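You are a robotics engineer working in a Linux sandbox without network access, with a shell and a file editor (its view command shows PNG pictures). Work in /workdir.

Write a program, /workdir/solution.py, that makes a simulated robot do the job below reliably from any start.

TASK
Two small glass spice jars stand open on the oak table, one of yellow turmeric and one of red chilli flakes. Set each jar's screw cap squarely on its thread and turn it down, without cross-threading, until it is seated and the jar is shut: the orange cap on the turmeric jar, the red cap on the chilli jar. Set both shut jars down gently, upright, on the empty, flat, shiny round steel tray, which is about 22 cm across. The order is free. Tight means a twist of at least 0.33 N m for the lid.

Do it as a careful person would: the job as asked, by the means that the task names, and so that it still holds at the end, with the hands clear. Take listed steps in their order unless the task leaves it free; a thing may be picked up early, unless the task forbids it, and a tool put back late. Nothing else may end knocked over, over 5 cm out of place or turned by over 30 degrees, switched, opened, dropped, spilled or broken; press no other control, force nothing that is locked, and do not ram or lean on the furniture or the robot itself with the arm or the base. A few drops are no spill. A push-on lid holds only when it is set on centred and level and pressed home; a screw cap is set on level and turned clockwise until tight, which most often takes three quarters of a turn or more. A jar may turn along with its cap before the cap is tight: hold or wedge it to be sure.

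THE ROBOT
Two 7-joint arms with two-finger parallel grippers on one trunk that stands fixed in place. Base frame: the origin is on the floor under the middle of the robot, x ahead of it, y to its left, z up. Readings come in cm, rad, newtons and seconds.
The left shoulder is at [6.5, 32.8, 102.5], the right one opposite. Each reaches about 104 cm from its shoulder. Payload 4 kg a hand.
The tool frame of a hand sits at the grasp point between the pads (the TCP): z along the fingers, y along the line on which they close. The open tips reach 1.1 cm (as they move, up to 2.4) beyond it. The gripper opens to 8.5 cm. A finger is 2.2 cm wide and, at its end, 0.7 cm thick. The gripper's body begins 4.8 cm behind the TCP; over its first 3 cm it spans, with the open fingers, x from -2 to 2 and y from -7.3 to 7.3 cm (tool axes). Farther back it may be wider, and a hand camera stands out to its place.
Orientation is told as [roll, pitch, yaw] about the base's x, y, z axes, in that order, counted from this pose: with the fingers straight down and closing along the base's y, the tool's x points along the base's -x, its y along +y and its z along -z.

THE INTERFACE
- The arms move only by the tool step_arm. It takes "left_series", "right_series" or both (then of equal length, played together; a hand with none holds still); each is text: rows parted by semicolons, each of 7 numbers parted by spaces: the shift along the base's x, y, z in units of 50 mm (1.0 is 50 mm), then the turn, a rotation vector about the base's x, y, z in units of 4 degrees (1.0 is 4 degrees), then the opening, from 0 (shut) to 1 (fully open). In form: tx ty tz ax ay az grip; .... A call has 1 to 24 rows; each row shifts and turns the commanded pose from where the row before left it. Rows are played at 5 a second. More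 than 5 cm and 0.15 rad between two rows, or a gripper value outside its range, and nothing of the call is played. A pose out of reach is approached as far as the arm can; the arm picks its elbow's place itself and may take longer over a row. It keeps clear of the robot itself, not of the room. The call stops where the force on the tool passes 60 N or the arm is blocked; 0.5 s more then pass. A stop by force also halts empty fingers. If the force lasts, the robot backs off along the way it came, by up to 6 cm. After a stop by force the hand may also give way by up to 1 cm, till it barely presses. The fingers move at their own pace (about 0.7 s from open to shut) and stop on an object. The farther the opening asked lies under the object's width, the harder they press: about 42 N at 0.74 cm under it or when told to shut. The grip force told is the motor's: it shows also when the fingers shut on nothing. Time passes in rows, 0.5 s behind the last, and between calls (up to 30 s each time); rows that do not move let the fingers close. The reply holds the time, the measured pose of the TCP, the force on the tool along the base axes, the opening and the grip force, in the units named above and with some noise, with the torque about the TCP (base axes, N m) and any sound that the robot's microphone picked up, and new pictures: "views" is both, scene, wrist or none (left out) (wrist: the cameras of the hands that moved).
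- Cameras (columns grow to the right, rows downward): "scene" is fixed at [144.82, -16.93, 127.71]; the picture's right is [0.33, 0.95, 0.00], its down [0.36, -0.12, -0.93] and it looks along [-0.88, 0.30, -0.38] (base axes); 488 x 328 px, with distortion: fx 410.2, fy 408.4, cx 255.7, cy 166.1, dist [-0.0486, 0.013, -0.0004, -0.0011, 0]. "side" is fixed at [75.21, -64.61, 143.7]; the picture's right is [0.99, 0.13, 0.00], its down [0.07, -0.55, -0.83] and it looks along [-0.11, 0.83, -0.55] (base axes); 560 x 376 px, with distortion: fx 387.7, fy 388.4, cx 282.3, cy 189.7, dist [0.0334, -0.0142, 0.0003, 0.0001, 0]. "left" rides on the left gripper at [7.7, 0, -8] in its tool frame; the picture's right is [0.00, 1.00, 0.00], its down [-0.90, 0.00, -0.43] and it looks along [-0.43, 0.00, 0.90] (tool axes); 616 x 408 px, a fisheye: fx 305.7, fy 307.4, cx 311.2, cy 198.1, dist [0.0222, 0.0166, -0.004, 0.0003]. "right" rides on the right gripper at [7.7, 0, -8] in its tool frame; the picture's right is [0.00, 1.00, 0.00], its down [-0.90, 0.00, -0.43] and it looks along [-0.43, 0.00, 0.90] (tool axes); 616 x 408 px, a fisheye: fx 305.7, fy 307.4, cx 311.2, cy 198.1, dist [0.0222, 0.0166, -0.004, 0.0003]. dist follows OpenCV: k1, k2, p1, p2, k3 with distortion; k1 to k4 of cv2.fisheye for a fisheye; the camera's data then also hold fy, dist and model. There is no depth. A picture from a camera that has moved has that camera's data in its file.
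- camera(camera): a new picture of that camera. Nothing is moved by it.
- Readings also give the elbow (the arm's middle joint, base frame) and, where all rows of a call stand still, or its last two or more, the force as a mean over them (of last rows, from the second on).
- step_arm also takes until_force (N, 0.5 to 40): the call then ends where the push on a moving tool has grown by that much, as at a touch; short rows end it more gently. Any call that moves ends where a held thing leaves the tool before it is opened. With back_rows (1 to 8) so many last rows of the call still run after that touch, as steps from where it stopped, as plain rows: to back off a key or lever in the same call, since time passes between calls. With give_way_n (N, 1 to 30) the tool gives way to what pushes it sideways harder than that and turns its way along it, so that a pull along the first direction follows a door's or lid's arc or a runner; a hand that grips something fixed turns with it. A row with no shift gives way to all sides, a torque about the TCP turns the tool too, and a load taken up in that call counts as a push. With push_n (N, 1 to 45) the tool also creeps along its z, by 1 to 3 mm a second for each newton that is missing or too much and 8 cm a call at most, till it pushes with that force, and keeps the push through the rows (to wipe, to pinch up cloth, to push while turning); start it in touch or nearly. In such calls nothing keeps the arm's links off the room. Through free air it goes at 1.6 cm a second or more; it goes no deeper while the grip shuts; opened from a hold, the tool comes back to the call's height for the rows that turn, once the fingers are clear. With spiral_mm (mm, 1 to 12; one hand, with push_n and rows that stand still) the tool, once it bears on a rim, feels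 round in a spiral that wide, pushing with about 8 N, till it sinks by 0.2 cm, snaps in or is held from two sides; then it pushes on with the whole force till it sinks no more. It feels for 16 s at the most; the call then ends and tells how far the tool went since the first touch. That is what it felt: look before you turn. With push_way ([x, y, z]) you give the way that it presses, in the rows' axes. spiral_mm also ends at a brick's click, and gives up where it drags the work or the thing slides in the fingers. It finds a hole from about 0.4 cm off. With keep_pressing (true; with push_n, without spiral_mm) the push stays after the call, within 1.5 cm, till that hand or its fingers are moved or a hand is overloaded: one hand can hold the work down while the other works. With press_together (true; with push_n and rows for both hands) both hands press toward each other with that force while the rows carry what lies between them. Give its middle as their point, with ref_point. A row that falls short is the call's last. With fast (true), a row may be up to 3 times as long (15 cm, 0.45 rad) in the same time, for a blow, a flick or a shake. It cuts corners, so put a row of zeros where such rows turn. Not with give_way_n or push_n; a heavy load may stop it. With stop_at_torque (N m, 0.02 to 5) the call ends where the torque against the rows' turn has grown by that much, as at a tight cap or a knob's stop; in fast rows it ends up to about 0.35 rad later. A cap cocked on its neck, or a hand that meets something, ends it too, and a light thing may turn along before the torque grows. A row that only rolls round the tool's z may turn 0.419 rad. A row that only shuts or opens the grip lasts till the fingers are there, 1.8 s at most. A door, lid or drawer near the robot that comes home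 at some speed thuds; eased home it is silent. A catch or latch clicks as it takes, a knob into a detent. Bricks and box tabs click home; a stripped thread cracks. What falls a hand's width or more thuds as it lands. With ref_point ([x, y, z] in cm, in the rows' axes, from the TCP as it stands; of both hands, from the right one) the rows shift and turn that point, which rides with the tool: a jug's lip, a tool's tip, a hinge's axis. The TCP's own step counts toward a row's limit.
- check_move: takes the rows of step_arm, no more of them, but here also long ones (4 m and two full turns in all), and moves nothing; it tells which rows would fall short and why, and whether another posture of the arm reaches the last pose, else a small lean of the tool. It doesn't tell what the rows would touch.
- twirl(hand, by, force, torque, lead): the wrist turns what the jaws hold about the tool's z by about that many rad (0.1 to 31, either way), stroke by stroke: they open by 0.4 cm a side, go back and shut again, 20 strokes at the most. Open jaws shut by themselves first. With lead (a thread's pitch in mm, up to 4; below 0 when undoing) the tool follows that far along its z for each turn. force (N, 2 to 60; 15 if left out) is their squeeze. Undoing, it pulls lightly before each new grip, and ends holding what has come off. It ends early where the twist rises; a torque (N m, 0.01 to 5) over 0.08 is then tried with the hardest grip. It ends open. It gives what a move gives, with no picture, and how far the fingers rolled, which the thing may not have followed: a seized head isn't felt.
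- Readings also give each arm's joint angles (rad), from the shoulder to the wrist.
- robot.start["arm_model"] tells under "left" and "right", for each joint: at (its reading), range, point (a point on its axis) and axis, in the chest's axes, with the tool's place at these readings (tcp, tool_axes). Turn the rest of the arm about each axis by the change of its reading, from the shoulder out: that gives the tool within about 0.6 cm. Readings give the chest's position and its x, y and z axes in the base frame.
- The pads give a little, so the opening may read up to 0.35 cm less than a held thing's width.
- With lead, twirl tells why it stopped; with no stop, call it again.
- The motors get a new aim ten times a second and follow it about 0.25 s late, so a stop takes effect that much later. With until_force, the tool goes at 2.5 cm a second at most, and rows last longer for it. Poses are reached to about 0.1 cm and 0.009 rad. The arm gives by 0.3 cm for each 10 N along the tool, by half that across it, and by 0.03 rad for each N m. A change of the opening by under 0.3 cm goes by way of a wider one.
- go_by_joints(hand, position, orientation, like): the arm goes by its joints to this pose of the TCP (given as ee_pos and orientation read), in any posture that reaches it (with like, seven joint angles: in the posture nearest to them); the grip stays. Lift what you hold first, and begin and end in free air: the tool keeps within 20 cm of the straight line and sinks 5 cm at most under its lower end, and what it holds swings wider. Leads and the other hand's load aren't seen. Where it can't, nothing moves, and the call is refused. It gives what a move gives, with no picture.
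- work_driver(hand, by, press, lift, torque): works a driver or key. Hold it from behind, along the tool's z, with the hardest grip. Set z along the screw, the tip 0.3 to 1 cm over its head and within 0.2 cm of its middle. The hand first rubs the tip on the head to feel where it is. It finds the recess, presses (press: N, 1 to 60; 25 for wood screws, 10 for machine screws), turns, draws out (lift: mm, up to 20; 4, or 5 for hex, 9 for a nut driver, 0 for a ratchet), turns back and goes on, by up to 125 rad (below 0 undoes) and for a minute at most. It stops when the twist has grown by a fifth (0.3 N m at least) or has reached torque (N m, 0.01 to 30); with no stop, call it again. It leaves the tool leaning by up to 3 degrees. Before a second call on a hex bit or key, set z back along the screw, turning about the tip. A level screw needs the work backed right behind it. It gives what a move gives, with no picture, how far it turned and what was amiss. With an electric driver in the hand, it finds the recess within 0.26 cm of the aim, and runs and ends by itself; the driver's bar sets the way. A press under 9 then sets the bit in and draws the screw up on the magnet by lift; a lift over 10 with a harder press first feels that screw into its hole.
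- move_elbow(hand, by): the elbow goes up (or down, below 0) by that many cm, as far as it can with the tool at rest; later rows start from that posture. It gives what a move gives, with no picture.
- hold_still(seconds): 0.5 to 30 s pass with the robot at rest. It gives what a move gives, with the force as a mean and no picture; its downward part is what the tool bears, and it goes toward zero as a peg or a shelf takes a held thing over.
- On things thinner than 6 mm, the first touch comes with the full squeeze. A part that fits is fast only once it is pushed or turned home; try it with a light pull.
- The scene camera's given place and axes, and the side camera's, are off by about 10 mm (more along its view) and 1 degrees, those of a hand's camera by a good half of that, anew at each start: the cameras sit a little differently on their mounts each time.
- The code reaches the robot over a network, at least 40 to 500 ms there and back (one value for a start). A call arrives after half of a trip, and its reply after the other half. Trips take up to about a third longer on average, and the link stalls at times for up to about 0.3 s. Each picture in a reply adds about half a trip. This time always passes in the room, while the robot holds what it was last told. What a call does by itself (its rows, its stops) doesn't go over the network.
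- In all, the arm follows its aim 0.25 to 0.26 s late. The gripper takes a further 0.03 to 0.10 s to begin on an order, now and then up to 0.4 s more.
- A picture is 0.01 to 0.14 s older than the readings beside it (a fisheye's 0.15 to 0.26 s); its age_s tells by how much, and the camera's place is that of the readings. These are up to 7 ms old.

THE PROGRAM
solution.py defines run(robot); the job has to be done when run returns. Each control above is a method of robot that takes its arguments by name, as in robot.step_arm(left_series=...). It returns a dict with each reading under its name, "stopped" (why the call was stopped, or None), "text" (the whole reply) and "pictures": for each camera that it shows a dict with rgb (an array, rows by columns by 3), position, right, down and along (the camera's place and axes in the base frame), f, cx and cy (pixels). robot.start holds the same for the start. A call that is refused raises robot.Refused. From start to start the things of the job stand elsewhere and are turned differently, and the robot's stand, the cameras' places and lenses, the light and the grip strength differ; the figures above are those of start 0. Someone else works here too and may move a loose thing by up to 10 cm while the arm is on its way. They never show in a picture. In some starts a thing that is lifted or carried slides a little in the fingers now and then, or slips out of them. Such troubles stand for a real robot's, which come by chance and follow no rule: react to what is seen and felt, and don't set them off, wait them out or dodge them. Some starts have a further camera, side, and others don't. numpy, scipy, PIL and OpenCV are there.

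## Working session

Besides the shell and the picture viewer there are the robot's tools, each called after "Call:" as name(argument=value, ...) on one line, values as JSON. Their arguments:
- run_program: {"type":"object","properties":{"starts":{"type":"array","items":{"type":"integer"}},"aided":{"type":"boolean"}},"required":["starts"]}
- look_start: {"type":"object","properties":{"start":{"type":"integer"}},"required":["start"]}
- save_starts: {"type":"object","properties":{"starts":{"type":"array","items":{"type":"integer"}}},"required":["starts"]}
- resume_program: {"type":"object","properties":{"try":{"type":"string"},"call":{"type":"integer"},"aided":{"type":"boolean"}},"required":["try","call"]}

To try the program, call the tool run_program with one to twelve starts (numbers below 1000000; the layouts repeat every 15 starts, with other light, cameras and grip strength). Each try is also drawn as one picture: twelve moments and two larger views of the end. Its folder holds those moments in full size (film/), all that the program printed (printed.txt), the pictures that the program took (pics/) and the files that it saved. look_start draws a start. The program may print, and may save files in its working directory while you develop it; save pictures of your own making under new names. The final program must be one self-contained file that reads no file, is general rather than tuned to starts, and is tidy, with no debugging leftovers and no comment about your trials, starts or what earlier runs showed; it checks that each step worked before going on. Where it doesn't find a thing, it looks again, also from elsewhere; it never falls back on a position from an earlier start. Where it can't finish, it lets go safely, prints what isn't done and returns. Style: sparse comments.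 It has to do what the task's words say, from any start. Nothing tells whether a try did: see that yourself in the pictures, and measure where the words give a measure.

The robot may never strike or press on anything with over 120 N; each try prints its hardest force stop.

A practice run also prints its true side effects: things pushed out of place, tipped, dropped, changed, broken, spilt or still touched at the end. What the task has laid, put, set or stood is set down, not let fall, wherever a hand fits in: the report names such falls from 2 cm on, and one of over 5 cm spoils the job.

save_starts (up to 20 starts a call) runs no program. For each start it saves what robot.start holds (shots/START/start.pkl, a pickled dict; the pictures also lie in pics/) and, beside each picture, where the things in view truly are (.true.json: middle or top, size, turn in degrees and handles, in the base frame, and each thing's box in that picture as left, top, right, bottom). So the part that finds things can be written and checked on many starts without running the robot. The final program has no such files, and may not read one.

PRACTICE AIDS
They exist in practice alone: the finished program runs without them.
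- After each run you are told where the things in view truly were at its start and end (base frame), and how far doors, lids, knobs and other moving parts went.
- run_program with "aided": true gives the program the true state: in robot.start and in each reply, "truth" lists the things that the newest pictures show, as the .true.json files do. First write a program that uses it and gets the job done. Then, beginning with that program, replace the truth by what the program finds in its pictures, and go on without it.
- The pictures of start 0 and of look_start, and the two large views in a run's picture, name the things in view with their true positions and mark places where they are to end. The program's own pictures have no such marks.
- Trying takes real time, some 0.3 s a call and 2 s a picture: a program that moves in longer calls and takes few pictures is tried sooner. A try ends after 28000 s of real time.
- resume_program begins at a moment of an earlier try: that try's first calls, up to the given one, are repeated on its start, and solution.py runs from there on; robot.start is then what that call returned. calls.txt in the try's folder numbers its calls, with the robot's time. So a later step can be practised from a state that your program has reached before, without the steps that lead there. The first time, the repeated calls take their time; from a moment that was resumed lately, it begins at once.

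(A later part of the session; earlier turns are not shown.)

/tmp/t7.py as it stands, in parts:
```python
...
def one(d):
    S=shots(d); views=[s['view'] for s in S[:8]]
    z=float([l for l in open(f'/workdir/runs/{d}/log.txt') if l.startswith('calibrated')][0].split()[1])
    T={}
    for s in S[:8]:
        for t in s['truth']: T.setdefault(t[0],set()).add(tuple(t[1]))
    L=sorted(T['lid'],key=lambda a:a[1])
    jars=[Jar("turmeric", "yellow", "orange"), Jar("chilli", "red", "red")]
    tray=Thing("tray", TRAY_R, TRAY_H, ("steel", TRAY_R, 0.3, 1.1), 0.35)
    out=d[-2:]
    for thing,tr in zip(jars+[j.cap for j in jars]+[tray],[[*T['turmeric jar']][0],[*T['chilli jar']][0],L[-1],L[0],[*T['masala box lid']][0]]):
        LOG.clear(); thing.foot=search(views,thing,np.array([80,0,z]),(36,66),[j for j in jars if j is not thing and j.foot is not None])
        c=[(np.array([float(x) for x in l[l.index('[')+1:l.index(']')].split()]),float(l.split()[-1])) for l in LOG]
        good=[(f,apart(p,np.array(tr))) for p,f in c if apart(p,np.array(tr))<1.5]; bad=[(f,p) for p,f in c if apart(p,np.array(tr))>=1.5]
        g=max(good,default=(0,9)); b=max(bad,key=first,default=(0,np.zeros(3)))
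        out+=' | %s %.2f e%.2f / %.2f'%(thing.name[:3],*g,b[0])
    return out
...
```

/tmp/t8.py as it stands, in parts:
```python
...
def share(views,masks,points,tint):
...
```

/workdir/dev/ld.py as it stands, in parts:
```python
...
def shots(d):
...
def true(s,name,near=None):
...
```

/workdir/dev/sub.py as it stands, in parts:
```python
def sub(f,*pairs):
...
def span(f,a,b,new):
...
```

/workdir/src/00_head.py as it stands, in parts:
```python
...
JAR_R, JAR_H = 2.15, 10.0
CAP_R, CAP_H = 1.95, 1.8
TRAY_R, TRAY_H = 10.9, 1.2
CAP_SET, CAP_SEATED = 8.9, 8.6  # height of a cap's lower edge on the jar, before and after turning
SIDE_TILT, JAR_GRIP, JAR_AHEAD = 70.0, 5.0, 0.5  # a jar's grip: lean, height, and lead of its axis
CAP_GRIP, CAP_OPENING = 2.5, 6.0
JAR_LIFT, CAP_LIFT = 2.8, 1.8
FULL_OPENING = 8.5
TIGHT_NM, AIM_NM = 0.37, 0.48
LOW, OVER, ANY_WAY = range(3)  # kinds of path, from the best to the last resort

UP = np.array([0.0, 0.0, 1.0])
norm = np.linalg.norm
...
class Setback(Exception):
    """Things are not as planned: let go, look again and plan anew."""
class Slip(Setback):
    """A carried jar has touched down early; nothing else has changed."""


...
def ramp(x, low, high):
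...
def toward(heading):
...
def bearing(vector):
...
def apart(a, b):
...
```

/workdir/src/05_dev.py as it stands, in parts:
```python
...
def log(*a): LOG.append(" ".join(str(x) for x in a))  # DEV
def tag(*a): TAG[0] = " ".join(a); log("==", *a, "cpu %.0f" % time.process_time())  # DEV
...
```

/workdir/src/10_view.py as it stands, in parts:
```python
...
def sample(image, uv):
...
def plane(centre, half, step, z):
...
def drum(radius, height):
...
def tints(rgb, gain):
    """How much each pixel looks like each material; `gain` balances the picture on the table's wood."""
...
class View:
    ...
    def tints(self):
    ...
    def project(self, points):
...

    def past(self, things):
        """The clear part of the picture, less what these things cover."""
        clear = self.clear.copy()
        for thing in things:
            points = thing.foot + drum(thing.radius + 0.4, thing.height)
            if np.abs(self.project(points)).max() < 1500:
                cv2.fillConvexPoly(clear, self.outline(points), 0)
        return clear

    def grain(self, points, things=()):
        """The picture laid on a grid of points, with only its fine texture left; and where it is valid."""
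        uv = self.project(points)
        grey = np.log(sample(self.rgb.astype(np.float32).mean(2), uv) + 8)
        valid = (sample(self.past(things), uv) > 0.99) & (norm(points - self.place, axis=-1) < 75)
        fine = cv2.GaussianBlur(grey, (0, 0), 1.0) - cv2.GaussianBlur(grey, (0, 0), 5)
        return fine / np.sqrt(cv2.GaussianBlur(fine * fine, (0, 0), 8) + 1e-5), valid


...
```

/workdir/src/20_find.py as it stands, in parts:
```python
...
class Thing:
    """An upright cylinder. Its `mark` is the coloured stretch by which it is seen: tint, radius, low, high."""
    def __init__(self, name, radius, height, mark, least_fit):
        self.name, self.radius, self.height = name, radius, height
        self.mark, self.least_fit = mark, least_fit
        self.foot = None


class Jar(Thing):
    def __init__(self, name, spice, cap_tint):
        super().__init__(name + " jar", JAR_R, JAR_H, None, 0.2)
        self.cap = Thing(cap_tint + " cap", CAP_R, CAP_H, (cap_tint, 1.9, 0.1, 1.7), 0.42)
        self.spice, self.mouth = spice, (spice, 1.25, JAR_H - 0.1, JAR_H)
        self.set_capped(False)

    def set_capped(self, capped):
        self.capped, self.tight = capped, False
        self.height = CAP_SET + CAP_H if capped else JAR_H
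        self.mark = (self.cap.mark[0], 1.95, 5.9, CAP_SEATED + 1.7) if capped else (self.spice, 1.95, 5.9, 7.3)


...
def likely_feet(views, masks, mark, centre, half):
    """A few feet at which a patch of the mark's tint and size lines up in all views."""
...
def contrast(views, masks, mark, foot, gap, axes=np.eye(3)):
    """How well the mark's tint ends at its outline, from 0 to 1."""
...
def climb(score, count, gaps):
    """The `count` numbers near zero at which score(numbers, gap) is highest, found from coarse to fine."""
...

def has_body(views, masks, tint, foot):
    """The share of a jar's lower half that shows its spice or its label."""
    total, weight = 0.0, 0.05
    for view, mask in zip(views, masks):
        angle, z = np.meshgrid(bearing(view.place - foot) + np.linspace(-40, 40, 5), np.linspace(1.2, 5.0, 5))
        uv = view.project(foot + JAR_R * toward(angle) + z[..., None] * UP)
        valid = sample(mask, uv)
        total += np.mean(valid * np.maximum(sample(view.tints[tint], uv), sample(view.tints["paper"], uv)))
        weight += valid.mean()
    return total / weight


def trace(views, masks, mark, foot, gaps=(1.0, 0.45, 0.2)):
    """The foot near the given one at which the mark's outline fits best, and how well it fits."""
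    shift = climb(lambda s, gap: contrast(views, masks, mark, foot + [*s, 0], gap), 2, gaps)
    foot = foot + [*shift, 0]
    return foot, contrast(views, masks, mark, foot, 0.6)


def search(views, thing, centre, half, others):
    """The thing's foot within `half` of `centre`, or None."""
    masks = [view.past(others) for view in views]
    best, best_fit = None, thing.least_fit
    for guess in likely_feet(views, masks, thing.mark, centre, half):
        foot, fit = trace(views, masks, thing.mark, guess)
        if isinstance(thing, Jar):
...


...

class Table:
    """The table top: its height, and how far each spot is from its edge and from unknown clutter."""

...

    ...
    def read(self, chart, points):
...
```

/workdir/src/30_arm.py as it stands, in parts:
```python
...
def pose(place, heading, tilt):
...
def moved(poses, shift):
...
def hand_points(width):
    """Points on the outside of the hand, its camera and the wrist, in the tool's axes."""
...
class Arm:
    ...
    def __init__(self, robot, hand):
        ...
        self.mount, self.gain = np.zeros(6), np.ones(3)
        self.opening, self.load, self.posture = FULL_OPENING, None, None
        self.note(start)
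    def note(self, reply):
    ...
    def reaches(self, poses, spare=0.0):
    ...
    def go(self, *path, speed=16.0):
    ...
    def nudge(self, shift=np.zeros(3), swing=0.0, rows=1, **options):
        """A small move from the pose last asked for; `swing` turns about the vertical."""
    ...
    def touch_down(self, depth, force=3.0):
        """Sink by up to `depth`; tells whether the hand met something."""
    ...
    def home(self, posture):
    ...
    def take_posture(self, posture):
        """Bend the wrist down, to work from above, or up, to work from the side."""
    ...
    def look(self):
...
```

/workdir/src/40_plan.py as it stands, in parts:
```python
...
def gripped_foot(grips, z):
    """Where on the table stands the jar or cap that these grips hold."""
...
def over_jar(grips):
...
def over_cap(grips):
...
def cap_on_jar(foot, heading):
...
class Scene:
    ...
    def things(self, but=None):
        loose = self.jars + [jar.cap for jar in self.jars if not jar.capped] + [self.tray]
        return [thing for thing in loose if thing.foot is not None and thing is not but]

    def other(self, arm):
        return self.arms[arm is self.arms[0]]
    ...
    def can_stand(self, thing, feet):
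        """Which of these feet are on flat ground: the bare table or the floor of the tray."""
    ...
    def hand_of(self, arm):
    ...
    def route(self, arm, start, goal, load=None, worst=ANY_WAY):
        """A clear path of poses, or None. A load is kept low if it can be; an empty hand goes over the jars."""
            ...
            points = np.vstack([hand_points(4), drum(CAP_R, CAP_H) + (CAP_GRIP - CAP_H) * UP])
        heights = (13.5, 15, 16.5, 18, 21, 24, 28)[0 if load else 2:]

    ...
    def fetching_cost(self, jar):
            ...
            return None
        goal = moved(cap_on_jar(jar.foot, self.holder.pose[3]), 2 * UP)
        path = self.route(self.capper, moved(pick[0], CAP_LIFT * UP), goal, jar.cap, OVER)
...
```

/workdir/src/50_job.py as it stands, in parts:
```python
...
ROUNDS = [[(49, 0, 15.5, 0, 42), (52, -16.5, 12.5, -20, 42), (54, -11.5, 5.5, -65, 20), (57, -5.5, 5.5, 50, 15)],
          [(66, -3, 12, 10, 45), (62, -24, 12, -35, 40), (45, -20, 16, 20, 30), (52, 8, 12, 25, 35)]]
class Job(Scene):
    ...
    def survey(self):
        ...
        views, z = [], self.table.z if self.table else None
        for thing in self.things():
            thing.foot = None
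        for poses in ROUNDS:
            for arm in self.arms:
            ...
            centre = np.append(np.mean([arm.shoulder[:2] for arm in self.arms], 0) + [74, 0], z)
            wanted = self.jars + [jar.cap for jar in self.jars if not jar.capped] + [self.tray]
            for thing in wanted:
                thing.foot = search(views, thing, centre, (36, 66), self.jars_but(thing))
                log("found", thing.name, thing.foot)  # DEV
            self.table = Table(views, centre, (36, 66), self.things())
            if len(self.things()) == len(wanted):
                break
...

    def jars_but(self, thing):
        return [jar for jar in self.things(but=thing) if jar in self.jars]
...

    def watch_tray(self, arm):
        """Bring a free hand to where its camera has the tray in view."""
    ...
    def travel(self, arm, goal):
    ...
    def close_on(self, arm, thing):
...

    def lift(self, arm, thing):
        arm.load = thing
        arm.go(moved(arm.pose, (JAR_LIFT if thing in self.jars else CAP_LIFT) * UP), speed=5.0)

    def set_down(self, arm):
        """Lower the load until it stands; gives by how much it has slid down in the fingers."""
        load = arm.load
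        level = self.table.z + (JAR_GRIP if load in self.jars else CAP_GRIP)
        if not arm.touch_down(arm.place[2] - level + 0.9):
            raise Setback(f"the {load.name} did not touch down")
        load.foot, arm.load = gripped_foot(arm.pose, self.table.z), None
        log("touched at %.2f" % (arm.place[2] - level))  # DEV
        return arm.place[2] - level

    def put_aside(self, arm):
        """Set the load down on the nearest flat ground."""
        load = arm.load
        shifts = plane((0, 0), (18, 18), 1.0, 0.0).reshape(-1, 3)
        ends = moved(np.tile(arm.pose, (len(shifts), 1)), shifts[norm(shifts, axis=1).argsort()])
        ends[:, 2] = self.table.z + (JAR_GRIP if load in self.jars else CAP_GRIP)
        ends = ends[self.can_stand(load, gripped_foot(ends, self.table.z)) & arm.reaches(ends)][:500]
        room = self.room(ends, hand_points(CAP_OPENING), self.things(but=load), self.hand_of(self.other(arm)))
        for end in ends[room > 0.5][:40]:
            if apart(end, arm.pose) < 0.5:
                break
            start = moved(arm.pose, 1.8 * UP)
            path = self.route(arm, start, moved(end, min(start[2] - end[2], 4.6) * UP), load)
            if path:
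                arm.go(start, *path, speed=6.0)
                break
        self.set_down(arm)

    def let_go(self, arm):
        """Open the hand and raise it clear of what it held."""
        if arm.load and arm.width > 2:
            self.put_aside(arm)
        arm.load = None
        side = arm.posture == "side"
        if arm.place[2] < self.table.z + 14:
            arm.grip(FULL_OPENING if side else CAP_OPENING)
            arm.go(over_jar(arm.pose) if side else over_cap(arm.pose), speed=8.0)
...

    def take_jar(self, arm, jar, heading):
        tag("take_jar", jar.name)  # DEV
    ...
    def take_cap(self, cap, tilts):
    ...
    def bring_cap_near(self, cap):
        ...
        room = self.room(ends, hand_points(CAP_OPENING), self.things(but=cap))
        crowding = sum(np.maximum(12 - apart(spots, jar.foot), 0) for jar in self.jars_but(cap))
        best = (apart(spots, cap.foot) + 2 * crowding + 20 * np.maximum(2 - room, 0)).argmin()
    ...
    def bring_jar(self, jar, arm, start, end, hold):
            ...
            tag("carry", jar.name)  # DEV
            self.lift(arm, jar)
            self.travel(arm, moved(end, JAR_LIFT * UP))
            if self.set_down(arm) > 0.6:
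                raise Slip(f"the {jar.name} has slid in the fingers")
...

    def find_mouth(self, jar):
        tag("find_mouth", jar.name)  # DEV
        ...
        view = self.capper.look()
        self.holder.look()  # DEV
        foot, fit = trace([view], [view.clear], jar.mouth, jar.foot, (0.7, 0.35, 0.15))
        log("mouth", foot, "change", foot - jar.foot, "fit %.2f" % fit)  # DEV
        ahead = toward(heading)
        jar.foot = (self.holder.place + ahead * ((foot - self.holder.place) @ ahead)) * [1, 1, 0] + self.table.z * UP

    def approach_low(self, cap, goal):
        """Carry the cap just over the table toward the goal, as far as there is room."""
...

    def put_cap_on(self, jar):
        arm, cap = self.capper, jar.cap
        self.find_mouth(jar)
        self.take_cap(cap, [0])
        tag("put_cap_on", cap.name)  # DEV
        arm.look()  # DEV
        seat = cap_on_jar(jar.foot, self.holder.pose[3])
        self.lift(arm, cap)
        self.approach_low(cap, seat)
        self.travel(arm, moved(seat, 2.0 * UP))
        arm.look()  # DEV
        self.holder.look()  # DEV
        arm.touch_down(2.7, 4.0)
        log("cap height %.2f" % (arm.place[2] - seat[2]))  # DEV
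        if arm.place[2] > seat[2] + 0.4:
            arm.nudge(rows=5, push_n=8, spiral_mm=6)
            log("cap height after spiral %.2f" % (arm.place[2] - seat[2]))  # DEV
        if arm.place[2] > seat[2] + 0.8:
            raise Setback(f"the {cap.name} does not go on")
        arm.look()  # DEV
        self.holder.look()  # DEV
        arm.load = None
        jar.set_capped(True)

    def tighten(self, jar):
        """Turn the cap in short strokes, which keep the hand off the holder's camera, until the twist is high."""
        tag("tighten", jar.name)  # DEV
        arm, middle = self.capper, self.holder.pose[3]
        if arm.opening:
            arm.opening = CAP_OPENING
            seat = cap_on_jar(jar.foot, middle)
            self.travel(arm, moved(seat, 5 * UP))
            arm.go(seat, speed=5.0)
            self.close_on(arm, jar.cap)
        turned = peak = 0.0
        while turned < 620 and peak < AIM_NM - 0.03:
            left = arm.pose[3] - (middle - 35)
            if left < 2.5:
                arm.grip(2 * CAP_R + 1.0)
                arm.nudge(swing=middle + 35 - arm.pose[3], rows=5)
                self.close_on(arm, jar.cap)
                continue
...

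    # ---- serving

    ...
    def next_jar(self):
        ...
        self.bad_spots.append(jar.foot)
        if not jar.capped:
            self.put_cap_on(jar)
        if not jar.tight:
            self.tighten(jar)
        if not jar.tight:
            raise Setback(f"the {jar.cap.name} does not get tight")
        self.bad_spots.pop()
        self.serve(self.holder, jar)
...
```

```bash
cd /workdir && python3 - <<'EOF'
import re,glob
# twist before 200 degrees, over all runs
m=[]
for f in glob.glob('runs/015_*/log.txt'):
    T=[(float(a),float(b)) for a,b in re.findall(r'turned (\d+) twist (\S+)',open(f).read())]
    m.append((max(b for a,b in T if a<180),min(a for a,b in T if b>.2)))
print(m)
for s in (25,26,29): print(re.findall(r'SETBACK.*|touched at.*',open(f'runs/015_start{s}/log.txt').read()))
EOF
cat > /tmp/t12.py <<'EOF'
exec(open('/workdir/dev/ld.py').read())
def bare(view,thing,foot,jars):
    _,radius,_,high=thing.mark
    pts=foot+high*UP+max(radius-1.5,1.0)*toward(np.arange(0.,360,15))
    uv=view.project(pts); ok=(sample(view.past(jars),uv)>.99)&(norm(pts-view.place,axis=1)<70)
    return np.mean(ok*sample(view.tints['wood'],uv)),ok.mean()
R={}
rng=np.random.default_rng(0)
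for d in ['015_start%d'%i for i in range(20,32)]:
    S=shots(d)
    for i,s in enumerate(S[:50]):
        v=s['view']; things=[]
        lids=[np.array(t[1]) for t in s['truth'] if t[0]=='lid']
        for name,a in (('turmeric jar',("turmeric","yellow","orange")),('chilli jar',("chilli","red","red"))):
            c=true(s,name)
            if c is None: continue
            j=Jar(*a); j.foot=c-5*UP; j.set_capped(any(abs(norm(l-c)-4.6)<.4 for l in lids)); things.append(j)
        jars=list(things)
        for l in lids:
            if l[2]<86: t=Thing('cap',CAP_R,CAP_H,('',1.9,.1,1.7),0); t.foot=l-.9*UP; things.append(t)
        c=true(s,'masala box lid')
        if c is not None: t=Thing("tray", TRAY_R, TRAY_H, ("steel", TRAY_R, 0.3, 1.1), 0.35); t.foot=c-.6*UP; things.append(t)
        for t in things:
            o=[j for j in jars if j is not t]
            b,ok=bare(v,t,t.foot,o); R.setdefault((t.name,'here'),[]).append((b,d[-2:],i))
            b,ok=bare(v,t,t.foot+5*toward(rng.uniform(0,360)),o)
            if ok>.9: R.setdefault((t.name,'moved'),[]).append((b,d[-2:],i))
for k in sorted(R): A=sorted(R[k]); print(k,len(A),np.percentile([a[0] for a in A],[10,25,50,90,99]),[(round(float(a),2),b,c) for a,b,c in A[-4:]] if k[1]=='here' else '')
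EOF
python3 /tmp/t12.py
```

```text
[(0.07, 257.0), (0.07, 257.0), (0.06, 256.0), (0.06, 257.0), (0.06, 257.0), (0.08, 257.0), (0.06, 257.0), (0.06, 257.0), (0.07, 257.0), (0.06, 257.0), (0.07, 257.0), (0.08, 257.0)]
['touched at -0.00', 'touched at 0.23', 'touched at -0.05', 'SETBACK the turmeric jar touched something on its way', 'touched at 2.88', 'SETBACK the turmeric jar touched something on its way', 'touched at 2.68', 'touched at 0.17']
['touched at 0.08', 'touched at 0.29', 'touched at -0.00', 'SETBACK the turmeric jar touched something on its way', 'touched at 2.86', 'touched at 0.26']
['touched at 0.13', 'touched at 0.11', 'touched at 0.57', 'touched at 2.57', 'SETBACK the chilli jar has slid in the fingers', 'touched at 0.01', 'SETBACK the chilli jar touched something on its way', 'touched at 2.94', 'touched at 0.97']
('cap', 'here') 542 [0.   0.   0.   0.   0.03] [(0.04, '31', 1), (0.06, '21', 18), (0.06, '26', 19), (0.08, '26', 10)]
('cap', 'moved') 234 [0.95 1.   1.   1.   1.  ] 
('chilli jar', 'here') 594 [0.   0.   0.   0.26 0.42] [(0.44, '29', 26), (0.45, '29', 28), (0.46, '25', 14), (0.51, '22', 19)]
('chilli jar', 'moved') 287 [0.   0.41 0.95 1.   1.  ] 
('tray', 'here') 594 [0.   0.   0.   0.   0.01] [(0.03, '21', 42), (0.03, '28', 48), (0.03, '30', 48), (0.04, '20', 44)]
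('tray', 'moved') 73 [0.16 0.35 0.44 0.49 0.5 ] 
('turmeric jar', 'here') 594 [0.   0.   0.   0.39 0.52] [(0.53, '29', 33), (0.55, '31', 38), (0.69, '28', 49), (0.94, '26', 18)]
('turmeric jar', 'moved') 261 [0.04 0.54 0.96 1.   1.  ] 
```

```bash
cd /workdir && sed -i 's/    pts=foot+high\*UP+max(radius-1.5,1.0)\*toward(np.arange(0.,360,15))/    pts=foot+0.3*thing.height*UP+drum(max(thing.radius-1.5,0.9),0.35*thing.height)/' /tmp/t12.py && python3 /tmp/t12.py
```

```text
('cap', 'here') 542 [0.   0.   0.   0.   0.02] [(0.03, '23', 9), (0.05, '31', 1), (0.08, '26', 19), (0.16, '26', 10)]
('cap', 'moved') 241 [0.97 1.   1.   1.   1.  ] 
('chilli jar', 'here') 594 [0.   0.   0.04 0.3  0.5 ] [(0.51, '28', 15), (0.52, '28', 19), (0.53, '28', 21), (0.53, '28', 22)]
('chilli jar', 'moved') 271 [0.   0.12 0.71 1.   1.  ] 
('tray', 'here') 594 [0.   0.   0.   0.   0.07] [(0.1, '27', 31), (0.1, '27', 33), (0.11, '27', 15), (0.11, '27', 17)]
('tray', 'moved') 72 [0.16 0.34 0.43 0.49 0.5 ] 
('turmeric jar', 'here') 594 [0.   0.   0.08 0.43 0.68] [(0.7, '28', 49), (0.71, '31', 46), (0.72, '30', 46), (0.86, '26', 18)]
('turmeric jar', 'moved') 236 [0.   0.22 0.7  1.   1.  ] 
```

```bash
cd /workdir && python3 - <<'EOF'
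s=open('/tmp/t12.py').read()
a=s.index('    pts=foot'); b=s.index('R={}')
s=s[:a]+'''    pts=foot+high*UP+max(radius-1.5,1.0)*toward(np.arange(0.,360,15))
    mask=view.past(jars); uv=view.project(pts); ok=(sample(mask,uv)>.99)&(norm(pts-view.place,axis=1)<70)
    w=np.mean(ok*sample(view.tints['wood'],uv)); mark=thing.mark if thing.mark[0] else ('orange',)+thing.mark[1:]
    if w>.1 and thing.name!='cap' and contrast([view],[mask],mark,foot,.6)>.15: w=0
    return w,ok.mean()
'''+s[b:]
open('/tmp/t12.py','w').write(s)
EOF
python3 /tmp/t12.py
```

```text
('cap', 'here') 542 [0.   0.   0.   0.   0.03] [(0.04, '31', 1), (0.06, '21', 18), (0.06, '26', 19), (0.08, '26', 10)]
('cap', 'moved') 234 [0.95 1.   1.   1.   1.  ] 
('chilli jar', 'here') 594 [0.   0.   0.   0.01 0.09] [(0.26, '21', 31), (0.26, '22', 16), (0.31, '20', 15), (0.37, '22', 18)]
('chilli jar', 'moved') 287 [0.   0.41 0.95 1.   1.  ] 
('tray', 'here') 594 [0.   0.   0.   0.   0.01] [(0.03, '21', 42), (0.03, '28', 48), (0.03, '30', 48), (0.04, '20', 44)]
('tray', 'moved') 73 [0.16 0.35 0.44 0.49 0.5 ] 
('turmeric jar', 'here') 594 [0.   0.   0.   0.01 0.17] [(0.49, '26', 17), (0.5, '31', 46), (0.69, '28', 49), (0.94, '26', 18)]
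('turmeric jar', 'moved') 261 [0.02 0.54 0.95 1.   1.  ] 
```

```bash
cd /workdir && python3 - <<'EOF'
exec(open('dev/sub.py').read())
sub('00_head.py',('JAR_LIFT, CAP_LIFT = 2.8, 1.8\n','JAR_LIFT, CAP_LIFT, CAP_HOVER = 2.8, 1.8, 2.6\n'),
('TIGHT_NM, AIM_NM = 0.37, 0.48\n','BINDING_NM, TIGHT_NM, AIM_NM = 0.2, 0.37, 0.48\nLEAST_TURN, MOST_TURN = 150, 620\n'),
('''    """A carried jar has touched down early; nothing else has changed."""''','''    """What a hand carries has shifted in it; nothing else has changed."""'''))
sub('20_find.py',('(cap_tint, 1.9, 0.1, 1.7), 0.42)','(cap_tint, 1.9, 0.1, 1.7), 0.52)'),
('        self.foot = None\n','        self.foot, self.alarms = None, 0\n'),
('JAR_H, None, 0.2)','JAR_H, None, 0.24)'),
('self.capped, self.tight = capped, False','self.capped, self.tight, self.turned = capped, False, 0.0'))
span('20_find.py','def has_body(','def trace(','''def share(views, masks, tints, points):
    """How much of these points, which may differ from view to view, shows one of the tints."""
    total, weight = 0.0, 0.05
    for view, mask, spots in zip(views, masks, points):
        uv = view.project(spots)
        valid = sample(mask, uv)
        total += np.mean(valid * np.max([sample(view.tints[tint], uv) for tint in tints], 0))
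        weight += valid.mean()
    return total / weight


def jar_likeness(views, masks, jar, foot, others):
    """A jar shows spice or label below its mark; unlike a cup in a spice box, it has bare table round it."""
    angles, heights = np.meshgrid(np.linspace(-40, 40, 5), np.linspace(1.2, 5.0, 5))
    fronts = [foot + JAR_R * toward(angles + bearing(view.place - foot)) + heights[..., None] * UP for view in views]
    likeness = ramp(share(views, masks, (jar.spice, "paper"), fronts), 0.2, 0.6)
    ground = foot + np.vstack([radius * toward(np.arange(0.0, 360, 15)) for radius in (3.5, 5.0)])
    for other in others:
        ground = ground[apart(ground, other.foot) > other.radius + 1]
    if len(ground) > 10 and not jar.capped:
        likeness *= ramp(share(views, masks, ["wood"], [ground] * len(views)), 0.3, 0.7)
    return likeness


''')
span('20_find.py','def search(','class Table','''def search(views, thing, centre, half, others, before=None):
    """The thing's foot within `half` of `centre`, or None; less is asked of it where it stood `before`."""
    masks = [view.past(others) for view in views]
    best, best_fit = None, thing.least_fit
    for guess in likely_feet(views, masks, thing.mark, centre, half) + ([] if before is None else [before]):
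        foot, fit = trace(views, masks, thing.mark, guess)
        if isinstance(thing, Jar):
            fit *= jar_likeness(views, masks, thing, foot, others)
        if before is not None and apart(foot, before) < 1:
            fit *= 1.6
        log("   search", thing.name, foot, round(fit, 2))  # DEV
        if fit > best_fit:
            best, best_fit = foot, fit
    return best


def is_gone(view, thing, others):
    """Whether bare wood shows where the thing should stand."""
    _, radius, _, high = thing.mark
    if norm(thing.foot - view.place) > 70:
        return False
    mask = view.past(others)
    uv = view.project(thing.foot + high * UP + max(radius - 1.5, 1.0) * toward(np.arange(0.0, 360, 15)))
    bare = np.mean(sample(mask * view.tints["wood"], uv))
    return bare > (0.15 if radius > 5 else 0.8) and contrast([view], [mask], thing.mark, thing.foot, 0.6) < 0.15


''')
sub('10_view.py',('''        """The clear part of the picture, less what these things cover."""
        clear = self.clear.copy()
        for thing in things:
            points = thing.foot + drum(thing.radius + 0.4, thing.height)
            if np.abs(self.project(points)).max() < 1500:''','''        """The clear part of the picture, less what those of the things cover that are `taller` than this."""
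        clear = self.clear.copy()
        for thing in things:
            points = thing.foot + drum(thing.radius + 0.4, thing.height)
            if thing.height > taller and np.abs(self.project(points)).max() < 1500:'''),
('def past(self, things):','def past(self, things, taller=5.0):'),('sample(self.past(things), uv)','sample(self.past(things, 0), uv)'))
sub('40_plan.py',('(13.5, 15, 16.5, 18, 21, 24, 28)','(14, 15.3, 16.6, 18, 21, 24, 28)'),
('self.holder.pose[3]), 2 * UP)','self.holder.pose[3]), CAP_HOVER * UP)'),
('''    def other(self, arm):''','''    def loose(self):
        return [self.tray] + self.jars + [jar.cap for jar in self.jars if not jar.capped]

    def other(self, arm):'''),
('''        loose = self.jars + [jar.cap for jar in self.jars if not jar.capped] + [self.tray]
        return [thing for thing in loose if''','''        return [thing for thing in self.loose() if'''))
sub('30_arm.py',('self.opening, self.load, self.posture = FULL_OPENING, None, None','self.opening, self.posture = FULL_OPENING, None\n        self.load = self.lifted_at = None'))

sub('50_job.py',
('''        for thing in self.things():
            thing.foot = None
        for poses in ROUNDS:''','''        before = {thing: thing.foot for thing in self.things()}
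        for poses in ROUNDS:'''),
('''            wanted = self.jars + [jar.cap for jar in self.jars if not jar.capped] + [self.tray]
            for thing in wanted:
                thing.foot = search(views, thing, centre, (36, 66), self.jars_but(thing))
''','''            for thing in self.loose():
                thing.foot = None
            for thing in self.loose():
                thing.foot = search(views, thing, centre, (36, 66), self.things(but=thing), before.get(thing))
'''),('len(self.things()) == len(wanted)','self.things() == self.loose()'))
span('50_job.py','    def jars_but(','    def watch_tray','''    def check_others(self, views, but):
        """Notice if someone has moved a thing; a thing that keeps raising the alarm is only hard to see."""
        for thing in self.things(but):
            held = any(thing is arm.load for arm in self.arms)
            if not held and thing.alarms < 3 and any(is_gone(view, thing, self.things(thing)) for view in views):
                thing.alarms += 1
                raise Setback(f"the {thing.name} has been moved")

    def relocate(self, thing, views, reach=0.0):
        """Correct the thing's place from fresh views, looking as far as `reach` if it has gone; gives the change."""
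        others = self.things(but=thing)
        self.check_others(views, but=thing)
        foot, fit = trace(views, [view.past(others) for view in views], thing.mark, thing.foot)
        log("relocate", thing.name, foot, "change", foot - thing.foot, "fit %.2f" % fit)  # DEV
        if fit < thing.least_fit or apart(foot, thing.foot) > 2.0:
            foot = search(views, thing, thing.foot, (reach, reach), others) if reach else None
        if foot is None:
            raise Setback(f"the {thing.name} is not where it was")
        change, thing.foot = norm(foot - thing.foot), foot
        return change

    def see_cap(self, cap):
        """The foot of the cap between the capper's fingers, as both hands' cameras show it."""
        views = [self.capper.look(), self.holder.look()]
        masks = [view.clear for view in views]
        ways = np.array([toward(self.capper.pose[3]), UP])
        guess = max((self.capper.place + (rise - CAP_GRIP) * UP for rise in np.arange(-1.5, 2.6, 0.5)),
                    key=lambda foot: contrast(views, masks, cap.mark, foot, 0.5))
        foot = guess + climb(lambda x, gap: contrast(views, masks, cap.mark, guess + x @ ways, gap), 2, (0.4, 0.15)) @ ways
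        fit = contrast(views, masks, cap.mark, foot, 0.4)
        log("see_cap", foot, "height %.2f" % (foot[2] - self.table.z), "in hand", (foot - self.capper.place) @ ways.T, "fit %.2f" % fit)  # DEV
        if fit < 0.35:
            raise Setback(f"the {cap.name} is not between the fingers")
        return foot

''')
span('50_job.py','    def lift(self','    def take_jar','''    def lift(self, arm, thing):
        arm.load, arm.lifted_at = thing, arm.pose
        arm.go(moved(arm.pose, (JAR_LIFT if thing in self.jars else CAP_LIFT) * UP), speed=5.0)

    def set_down(self, arm):
        """Lower the load until it stands; gives by how much it has slid down in the fingers."""
        load = arm.load
        level = self.table.z + (JAR_GRIP if load in self.jars else CAP_GRIP)
        if not arm.touch_down(arm.place[2] - level + 2.2):
            raise Setback(f"the {load.name} did not touch down")
        load.foot, arm.load = gripped_foot(arm.pose, self.table.z), None
        log("touched at %.2f" % (arm.place[2] - level))  # DEV
        return arm.place[2] - level

    def seek_flat_ground(self, arm):
        """Bring a jar that hangs over the tray's rim or some other thing to the nearest flat ground."""
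        jar = arm.load
        shifts = plane((0, 0), (18, 18), 1.0, self.table.z + JAR_GRIP - arm.place[2]).reshape(-1, 3)
        ends = moved(np.tile(arm.pose, (len(shifts), 1)), shifts[norm(shifts, axis=1).argsort()])
        ends = ends[self.can_stand(jar, gripped_foot(ends, self.table.z)) & arm.reaches(ends)][:500]
        room = self.room(ends, hand_points(FULL_OPENING), self.things(but=jar), self.hand_of(self.other(arm)))
        for end in ends[room > 0.5][:40]:
            if apart(end, arm.pose) < 0.5:
                return
            start = moved(arm.pose, 1.8 * UP)
            path = self.route(arm, start, moved(end, min(start[2] - end[2], 4.6) * UP), jar, LOW)
            if path:
                return arm.go(start, *path, speed=6.0)

    def let_go(self, arm):
        """Set down what the hand carries, open it and raise it clear."""
        if arm.load and arm.width > 2:
            if arm.load in self.jars:
                self.seek_flat_ground(arm)
            else:
                self.travel(arm, moved(arm.lifted_at, CAP_HOVER * UP))
            self.set_down(arm)
        arm.load = None
        side, low = arm.posture == "side", arm.place[2] < self.table.z + 13
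        if low or arm.width < 5:
            arm.grip(FULL_OPENING if side else CAP_OPENING)
        if low:
            arm.go(over_jar(arm.pose) if side else over_cap(arm.pose), speed=8.0)

    def go_home(self, arm, posture=None):
        self.let_go(arm)
        if norm(arm.pose - arm.home(arm.posture)) > 3:
            self.travel(arm, arm.home(arm.posture))
        if posture not in (None, arm.posture):
            arm.take_posture(posture)

''')
sub('50_job.py',('for jar in self.jars_but(cap))','for jar in self.jars if jar.foot is not None)'),
('''            self.lift(arm, jar)
            self.travel(arm, moved(end, JAR_LIFT * UP))
''','''            self.check_others([self.other(arm).look()], but=jar)
            self.lift(arm, jar)
            self.travel(arm, moved(end, JAR_LIFT * UP))
            self.check_others([self.other(arm).look(), arm.look()], but=jar)
'''),
('''        self.holder.look()  # DEV
        foot, fit = trace([view]''','''        foot, fit = trace([view]'''))
span('50_job.py','    def put_cap_on(','    # ---- serving','''    def put_cap_on(self, jar):
        arm, cap, heading = self.capper, jar.cap, self.holder.pose[3]
        self.find_mouth(jar)
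        self.take_cap(cap, [0])
        tag("put_cap_on", cap.name)  # DEV
        hover = moved(cap_on_jar(jar.foot, heading), CAP_HOVER * UP)
        self.lift(arm, cap)
        self.approach_low(cap, hover)
        self.travel(arm, hover)
        hang = self.see_cap(cap) - arm.place
        slide = hang[2] + CAP_GRIP
        if abs(slide) > 0.95:
            raise Slip(f"the {cap.name} has slid in the fingers")
        seat = jar.foot + CAP_SET * UP - hang
        for miss in (0.0, 0.5, -0.5):
            arm.go(pose(seat + miss * toward(heading) + 1.8 * UP, heading, 0), speed=4.0)
            arm.touch_down(2.6, 4.0)
            log("cap height %.2f" % (arm.place[2] - seat[2]))  # DEV
            if arm.place[2] > seat[2] + 0.35:
                arm.nudge(rows=5, push_n=8, spiral_mm=6)
                log("cap height after spiral %.2f" % (arm.place[2] - seat[2]))  # DEV
            foot = self.see_cap(cap)
            if foot[2] < self.table.z + CAP_SET + 0.5:
                break
            arm.go(moved(arm.pose, UP), speed=4.0)
        else:
            arm.go(hover, speed=5.0)
            raise Setback(f"the {cap.name} does not go on")
        arm.load, jar.foot = None, foot * [1, 1, 0] + self.table.z * UP
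        jar.set_capped(True)
        if abs(foot[2] - arm.place[2] + CAP_GRIP) > 0.35:
            self.grip_cap_on(jar)

    def grip_cap_on(self, jar):
        arm, heading = self.capper, self.holder.pose[3]
        grip = cap_on_jar(self.in_holder(jar.foot), heading)
        arm.grip(CAP_OPENING)
        if norm(arm.pose - grip) > 4:
            self.travel(arm, moved(grip, 4 * UP))
        arm.go(grip, speed=4.0)
        self.close_on(arm, jar.cap)

    def turn_cap(self, jar, way, most):
        """Turn in short strokes, which keep the hand off the holder's camera; clockwise for way 1. Gives the twist."""
        arm, middle, twist = self.capper, self.holder.pose[3], 0.0
        while way * jar.turned < most and twist < (AIM_NM - 0.03 if jar.turned > LEAST_TURN else BINDING_NM):
            left = 35 + way * (arm.pose[3] - middle)
            if left < 2.5:
                arm.grip(2 * CAP_R + 1.0)
                arm.nudge(swing=middle + 35 * way - arm.pose[3], rows=5)
                self.close_on(arm, jar.cap)
                continue
            swing = way * min(left, 11.8, max(2.5, (AIM_NM - twist) / 0.028))
            ease = np.clip([0.015, 0.015, 0.03] * (arm.force - 3 * UP), -0.12, 0.12)
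            if arm.nudge(ease, -swing, rows=2):
                raise Setback(f"the hand was stopped while it turned the {jar.cap.name}")
            self.holder.note(arm.reply)
            jar.turned += swing
            if way > 0:
                twist = max(twist, (arm.torque[2] - self.holder.torque[2]) / 2)
            log("turned %.0f twist %.2f" % (jar.turned, twist))  # DEV
        return twist

    def straighten_on_cap(self, jar):
        arm = self.capper
        arm.grip(2 * CAP_R + 1.0)
        arm.nudge(swing=self.holder.pose[3] - arm.pose[3], rows=4)

    def shut(self, jar):
        """Screw the cap on; one that binds early or stays high is taken off again."""
        arm, cap = self.capper, jar.cap
        if jar.capped:
            self.grip_cap_on(jar)
        else:
            self.put_cap_on(jar)
        tag("tighten", jar.name)  # DEV
        twist = self.turn_cap(jar, 1, MOST_TURN)
        print(jar.name, "turned %.0f twist %.2f" % (jar.turned, twist))  # DEV
        self.straighten_on_cap(jar)
        if twist > TIGHT_NM and jar.turned > LEAST_TURN and self.see_cap(cap)[2] < self.table.z + CAP_SET + 0.2:
            jar.tight = True
            return
        self.close_on(arm, cap)
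        jar.turned = min(jar.turned, 300)
        self.turn_cap(jar, -1, 40)
        self.straighten_on_cap(jar)
        self.close_on(arm, cap)
        if not arm.nudge(CAP_HOVER * UP, rows=10, until_force=6):
            arm.load = cap
            jar.set_capped(False)
        raise Setback(f"the {cap.name} did not take the thread")

''')
sub('50_job.py',('''        ahead = toward(heading)
        jar.foot = (self.holder.place + ahead * ((foot - self.holder.place) @ ahead)) * [1, 1, 0] + self.table.z * UP
''','''        if fit < 0.3:
            raise Setback(f"the mouth of the {jar.name} is not where it should be")
        jar.foot = self.in_holder(foot)
'''),
('''    def find_mouth(self, jar):''','''    def in_holder(self, foot):
        """The nearest foot that lies midway between the holder's fingers."""
        ahead, below = toward(self.holder.pose[3]), self.holder.place * [1, 1, 0] + self.table.z * UP
        return below + ahead * ((foot - below) @ ahead)

    def find_mouth(self, jar):'''),
('''        if not jar.capped:
            self.put_cap_on(jar)
        if not jar.tight:
            self.tighten(jar)
        if not jar.tight:
            raise Setback(f"the {jar.cap.name} does not get tight")
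''','''        if not jar.tight:
            self.shut(jar)
'''),
('''    def straighten_on_cap(self, jar):
        arm = self.capper
        arm.grip(2 * CAP_R + 1.0)
        arm.nudge(swing=self.holder.pose[3] - arm.pose[3], rows=4)

''','''    def swing_open(self, heading):
        self.capper.grip(2 * CAP_R + 1.0)
        self.capper.nudge(swing=heading - self.capper.pose[3], rows=5)

'''),
('''                arm.grip(2 * CAP_R + 1.0)
                arm.nudge(swing=middle + 35 * way - arm.pose[3], rows=5)
''','''                self.swing_open(middle + 35 * way)
'''),
('''        self.straighten_on_cap(jar)
        if twist''','''        self.swing_open(self.holder.pose[3])
        if twist'''),
('''        self.straighten_on_cap(jar)
        self.close_on''','''        self.swing_open(self.holder.pose[3])
        self.close_on'''))
sub('40_plan.py',('TRAY_R, 0.3, 1.1), 0.35)','TRAY_R, 0.3, 1.1), 0.33)'))
EOF
python3 dev/build.py; sed -i 's/\[j for j in jars if j is not thing and j.foot is not None\]/[j for j in jars+[tray] if j is not thing and j.foot is not None]/; s/zip(jars+\[j.cap for j in jars\]+\[tray\],\[/zip([tray]+jars+[j.cap for j in jars],[[*T["masala box lid"]][0],/; s/Pool(4)/Pool(2)/' /tmp/t7.py; python3 /tmp/t7.py
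```

```text
1344 lines
20 | tra 0.75 e0.10 / 0.19 | tur 0.62 e0.18 / 0.08 | chi 0.60 e0.14 / 0.12 | ora 0.93 e0.16 / 0.14 | red 0.93 e0.09 / 0.39
21 | tra 0.73 e0.09 / 0.19 | tur 0.52 e0.01 / 0.00 | chi 0.64 e0.14 / 0.15 | ora 0.92 e0.16 / 0.00 | red 0.94 e0.11 / 0.39
22 | tra 0.61 e0.16 / 0.22 | tur 0.42 e0.11 / 0.06 | chi 0.70 e0.20 / 0.11 | ora 0.92 e0.22 / 0.00 | red 0.94 e0.16 / 0.32
23 | tra 0.63 e0.08 / 0.17 | tur 0.36 e0.17 / 0.17 | chi 0.56 e0.15 / 0.08 | ora 0.87 e0.20 / 0.27 | red 0.93 e0.20 / 0.42
24 | tra 0.78 e0.13 / 0.15 | tur 0.67 e0.14 / 0.10 | chi 0.65 e0.25 / 0.11 | ora 0.93 e0.26 / 0.00 | red 0.95 e0.23 / 0.37
25 | tra 0.64 e0.12 / 0.25 | tur 0.65 e0.30 / 0.08 | chi 0.59 e0.20 / 0.09 | ora 0.92 e0.16 / 0.00 | red 0.94 e0.14 / 0.33
26 | tra 0.75 e0.12 / 0.18 | tur 0.54 e0.23 / 0.10 | chi 0.59 e0.17 / 0.12 | ora 0.92 e0.23 / 0.00 | red 0.93 e0.14 / 0.33
27 | tra 0.75 e0.08 / 0.24 | tur 0.55 e0.13 / 0.08 | chi 0.61 e0.27 / 0.10 | ora 0.91 e0.14 / 0.00 | red 0.93 e0.10 / 0.33
28 | tra 0.72 e0.16 / 0.13 | tur 0.53 e0.18 / 0.14 | chi 0.62 e0.14 / 0.07 | ora 0.91 e0.16 / 0.00 | red 0.94 e0.13 / 0.39
29 | tra 0.78 e0.15 / 0.27 | tur 0.55 e0.19 / 0.09 | chi 0.66 e0.24 / 0.10 | ora 0.93 e0.18 / 0.14 | red 0.93 e0.16 / 0.31
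30 | tra 0.67 e0.06 / 0.16 | tur 0.39 e0.51 / 0.12 | chi 0.60 e0.28 / 0.07 | ora 0.88 e0.13 / 0.26 | red 0.93 e0.13 / 0.37
31 | tra 0.71 e0.08 / 0.17 | tur 0.52 e0.22 / 0.09 | chi 0.65 e0.08 / 0.09 | ora 0.84 e0.16 / 0.00 | red 0.94 e0.13 / 0.32
t2 | tra 0.62 e0.08 / 0.20 | tur 0.48 e0.16 / 0.06 | chi 0.62 e0.18 / 0.10 | ora 0.92 e0.15 / 0.17 | red 0.93 e0.15 / 0.38
t3 | tra 0.64 e0.10 / 0.17 | tur 0.54 e0.13 / 0.08 | chi 0.57 e0.08 / 0.11 | ora 0.94 e0.10 / 0.00 | red 0.94 e0.05 / 0.33
t7 | tra 0.63 e0.11 / 0.23 | tur 0.46 e0.29 / 0.09 | chi 0.67 e0.33 / 0.07 | ora 0.92 e0.19 / 0.00 | red 0.94 e0.15 / 0.34
13 | tra 0.72 e0.19 / 0.11 | tur 0.52 e0.13 / 0.18 | chi 0.50 e0.17 / 0.00 | ora 0.90 e0.25 / 0.23 | red 0.94 e0.20 / 0.40
```

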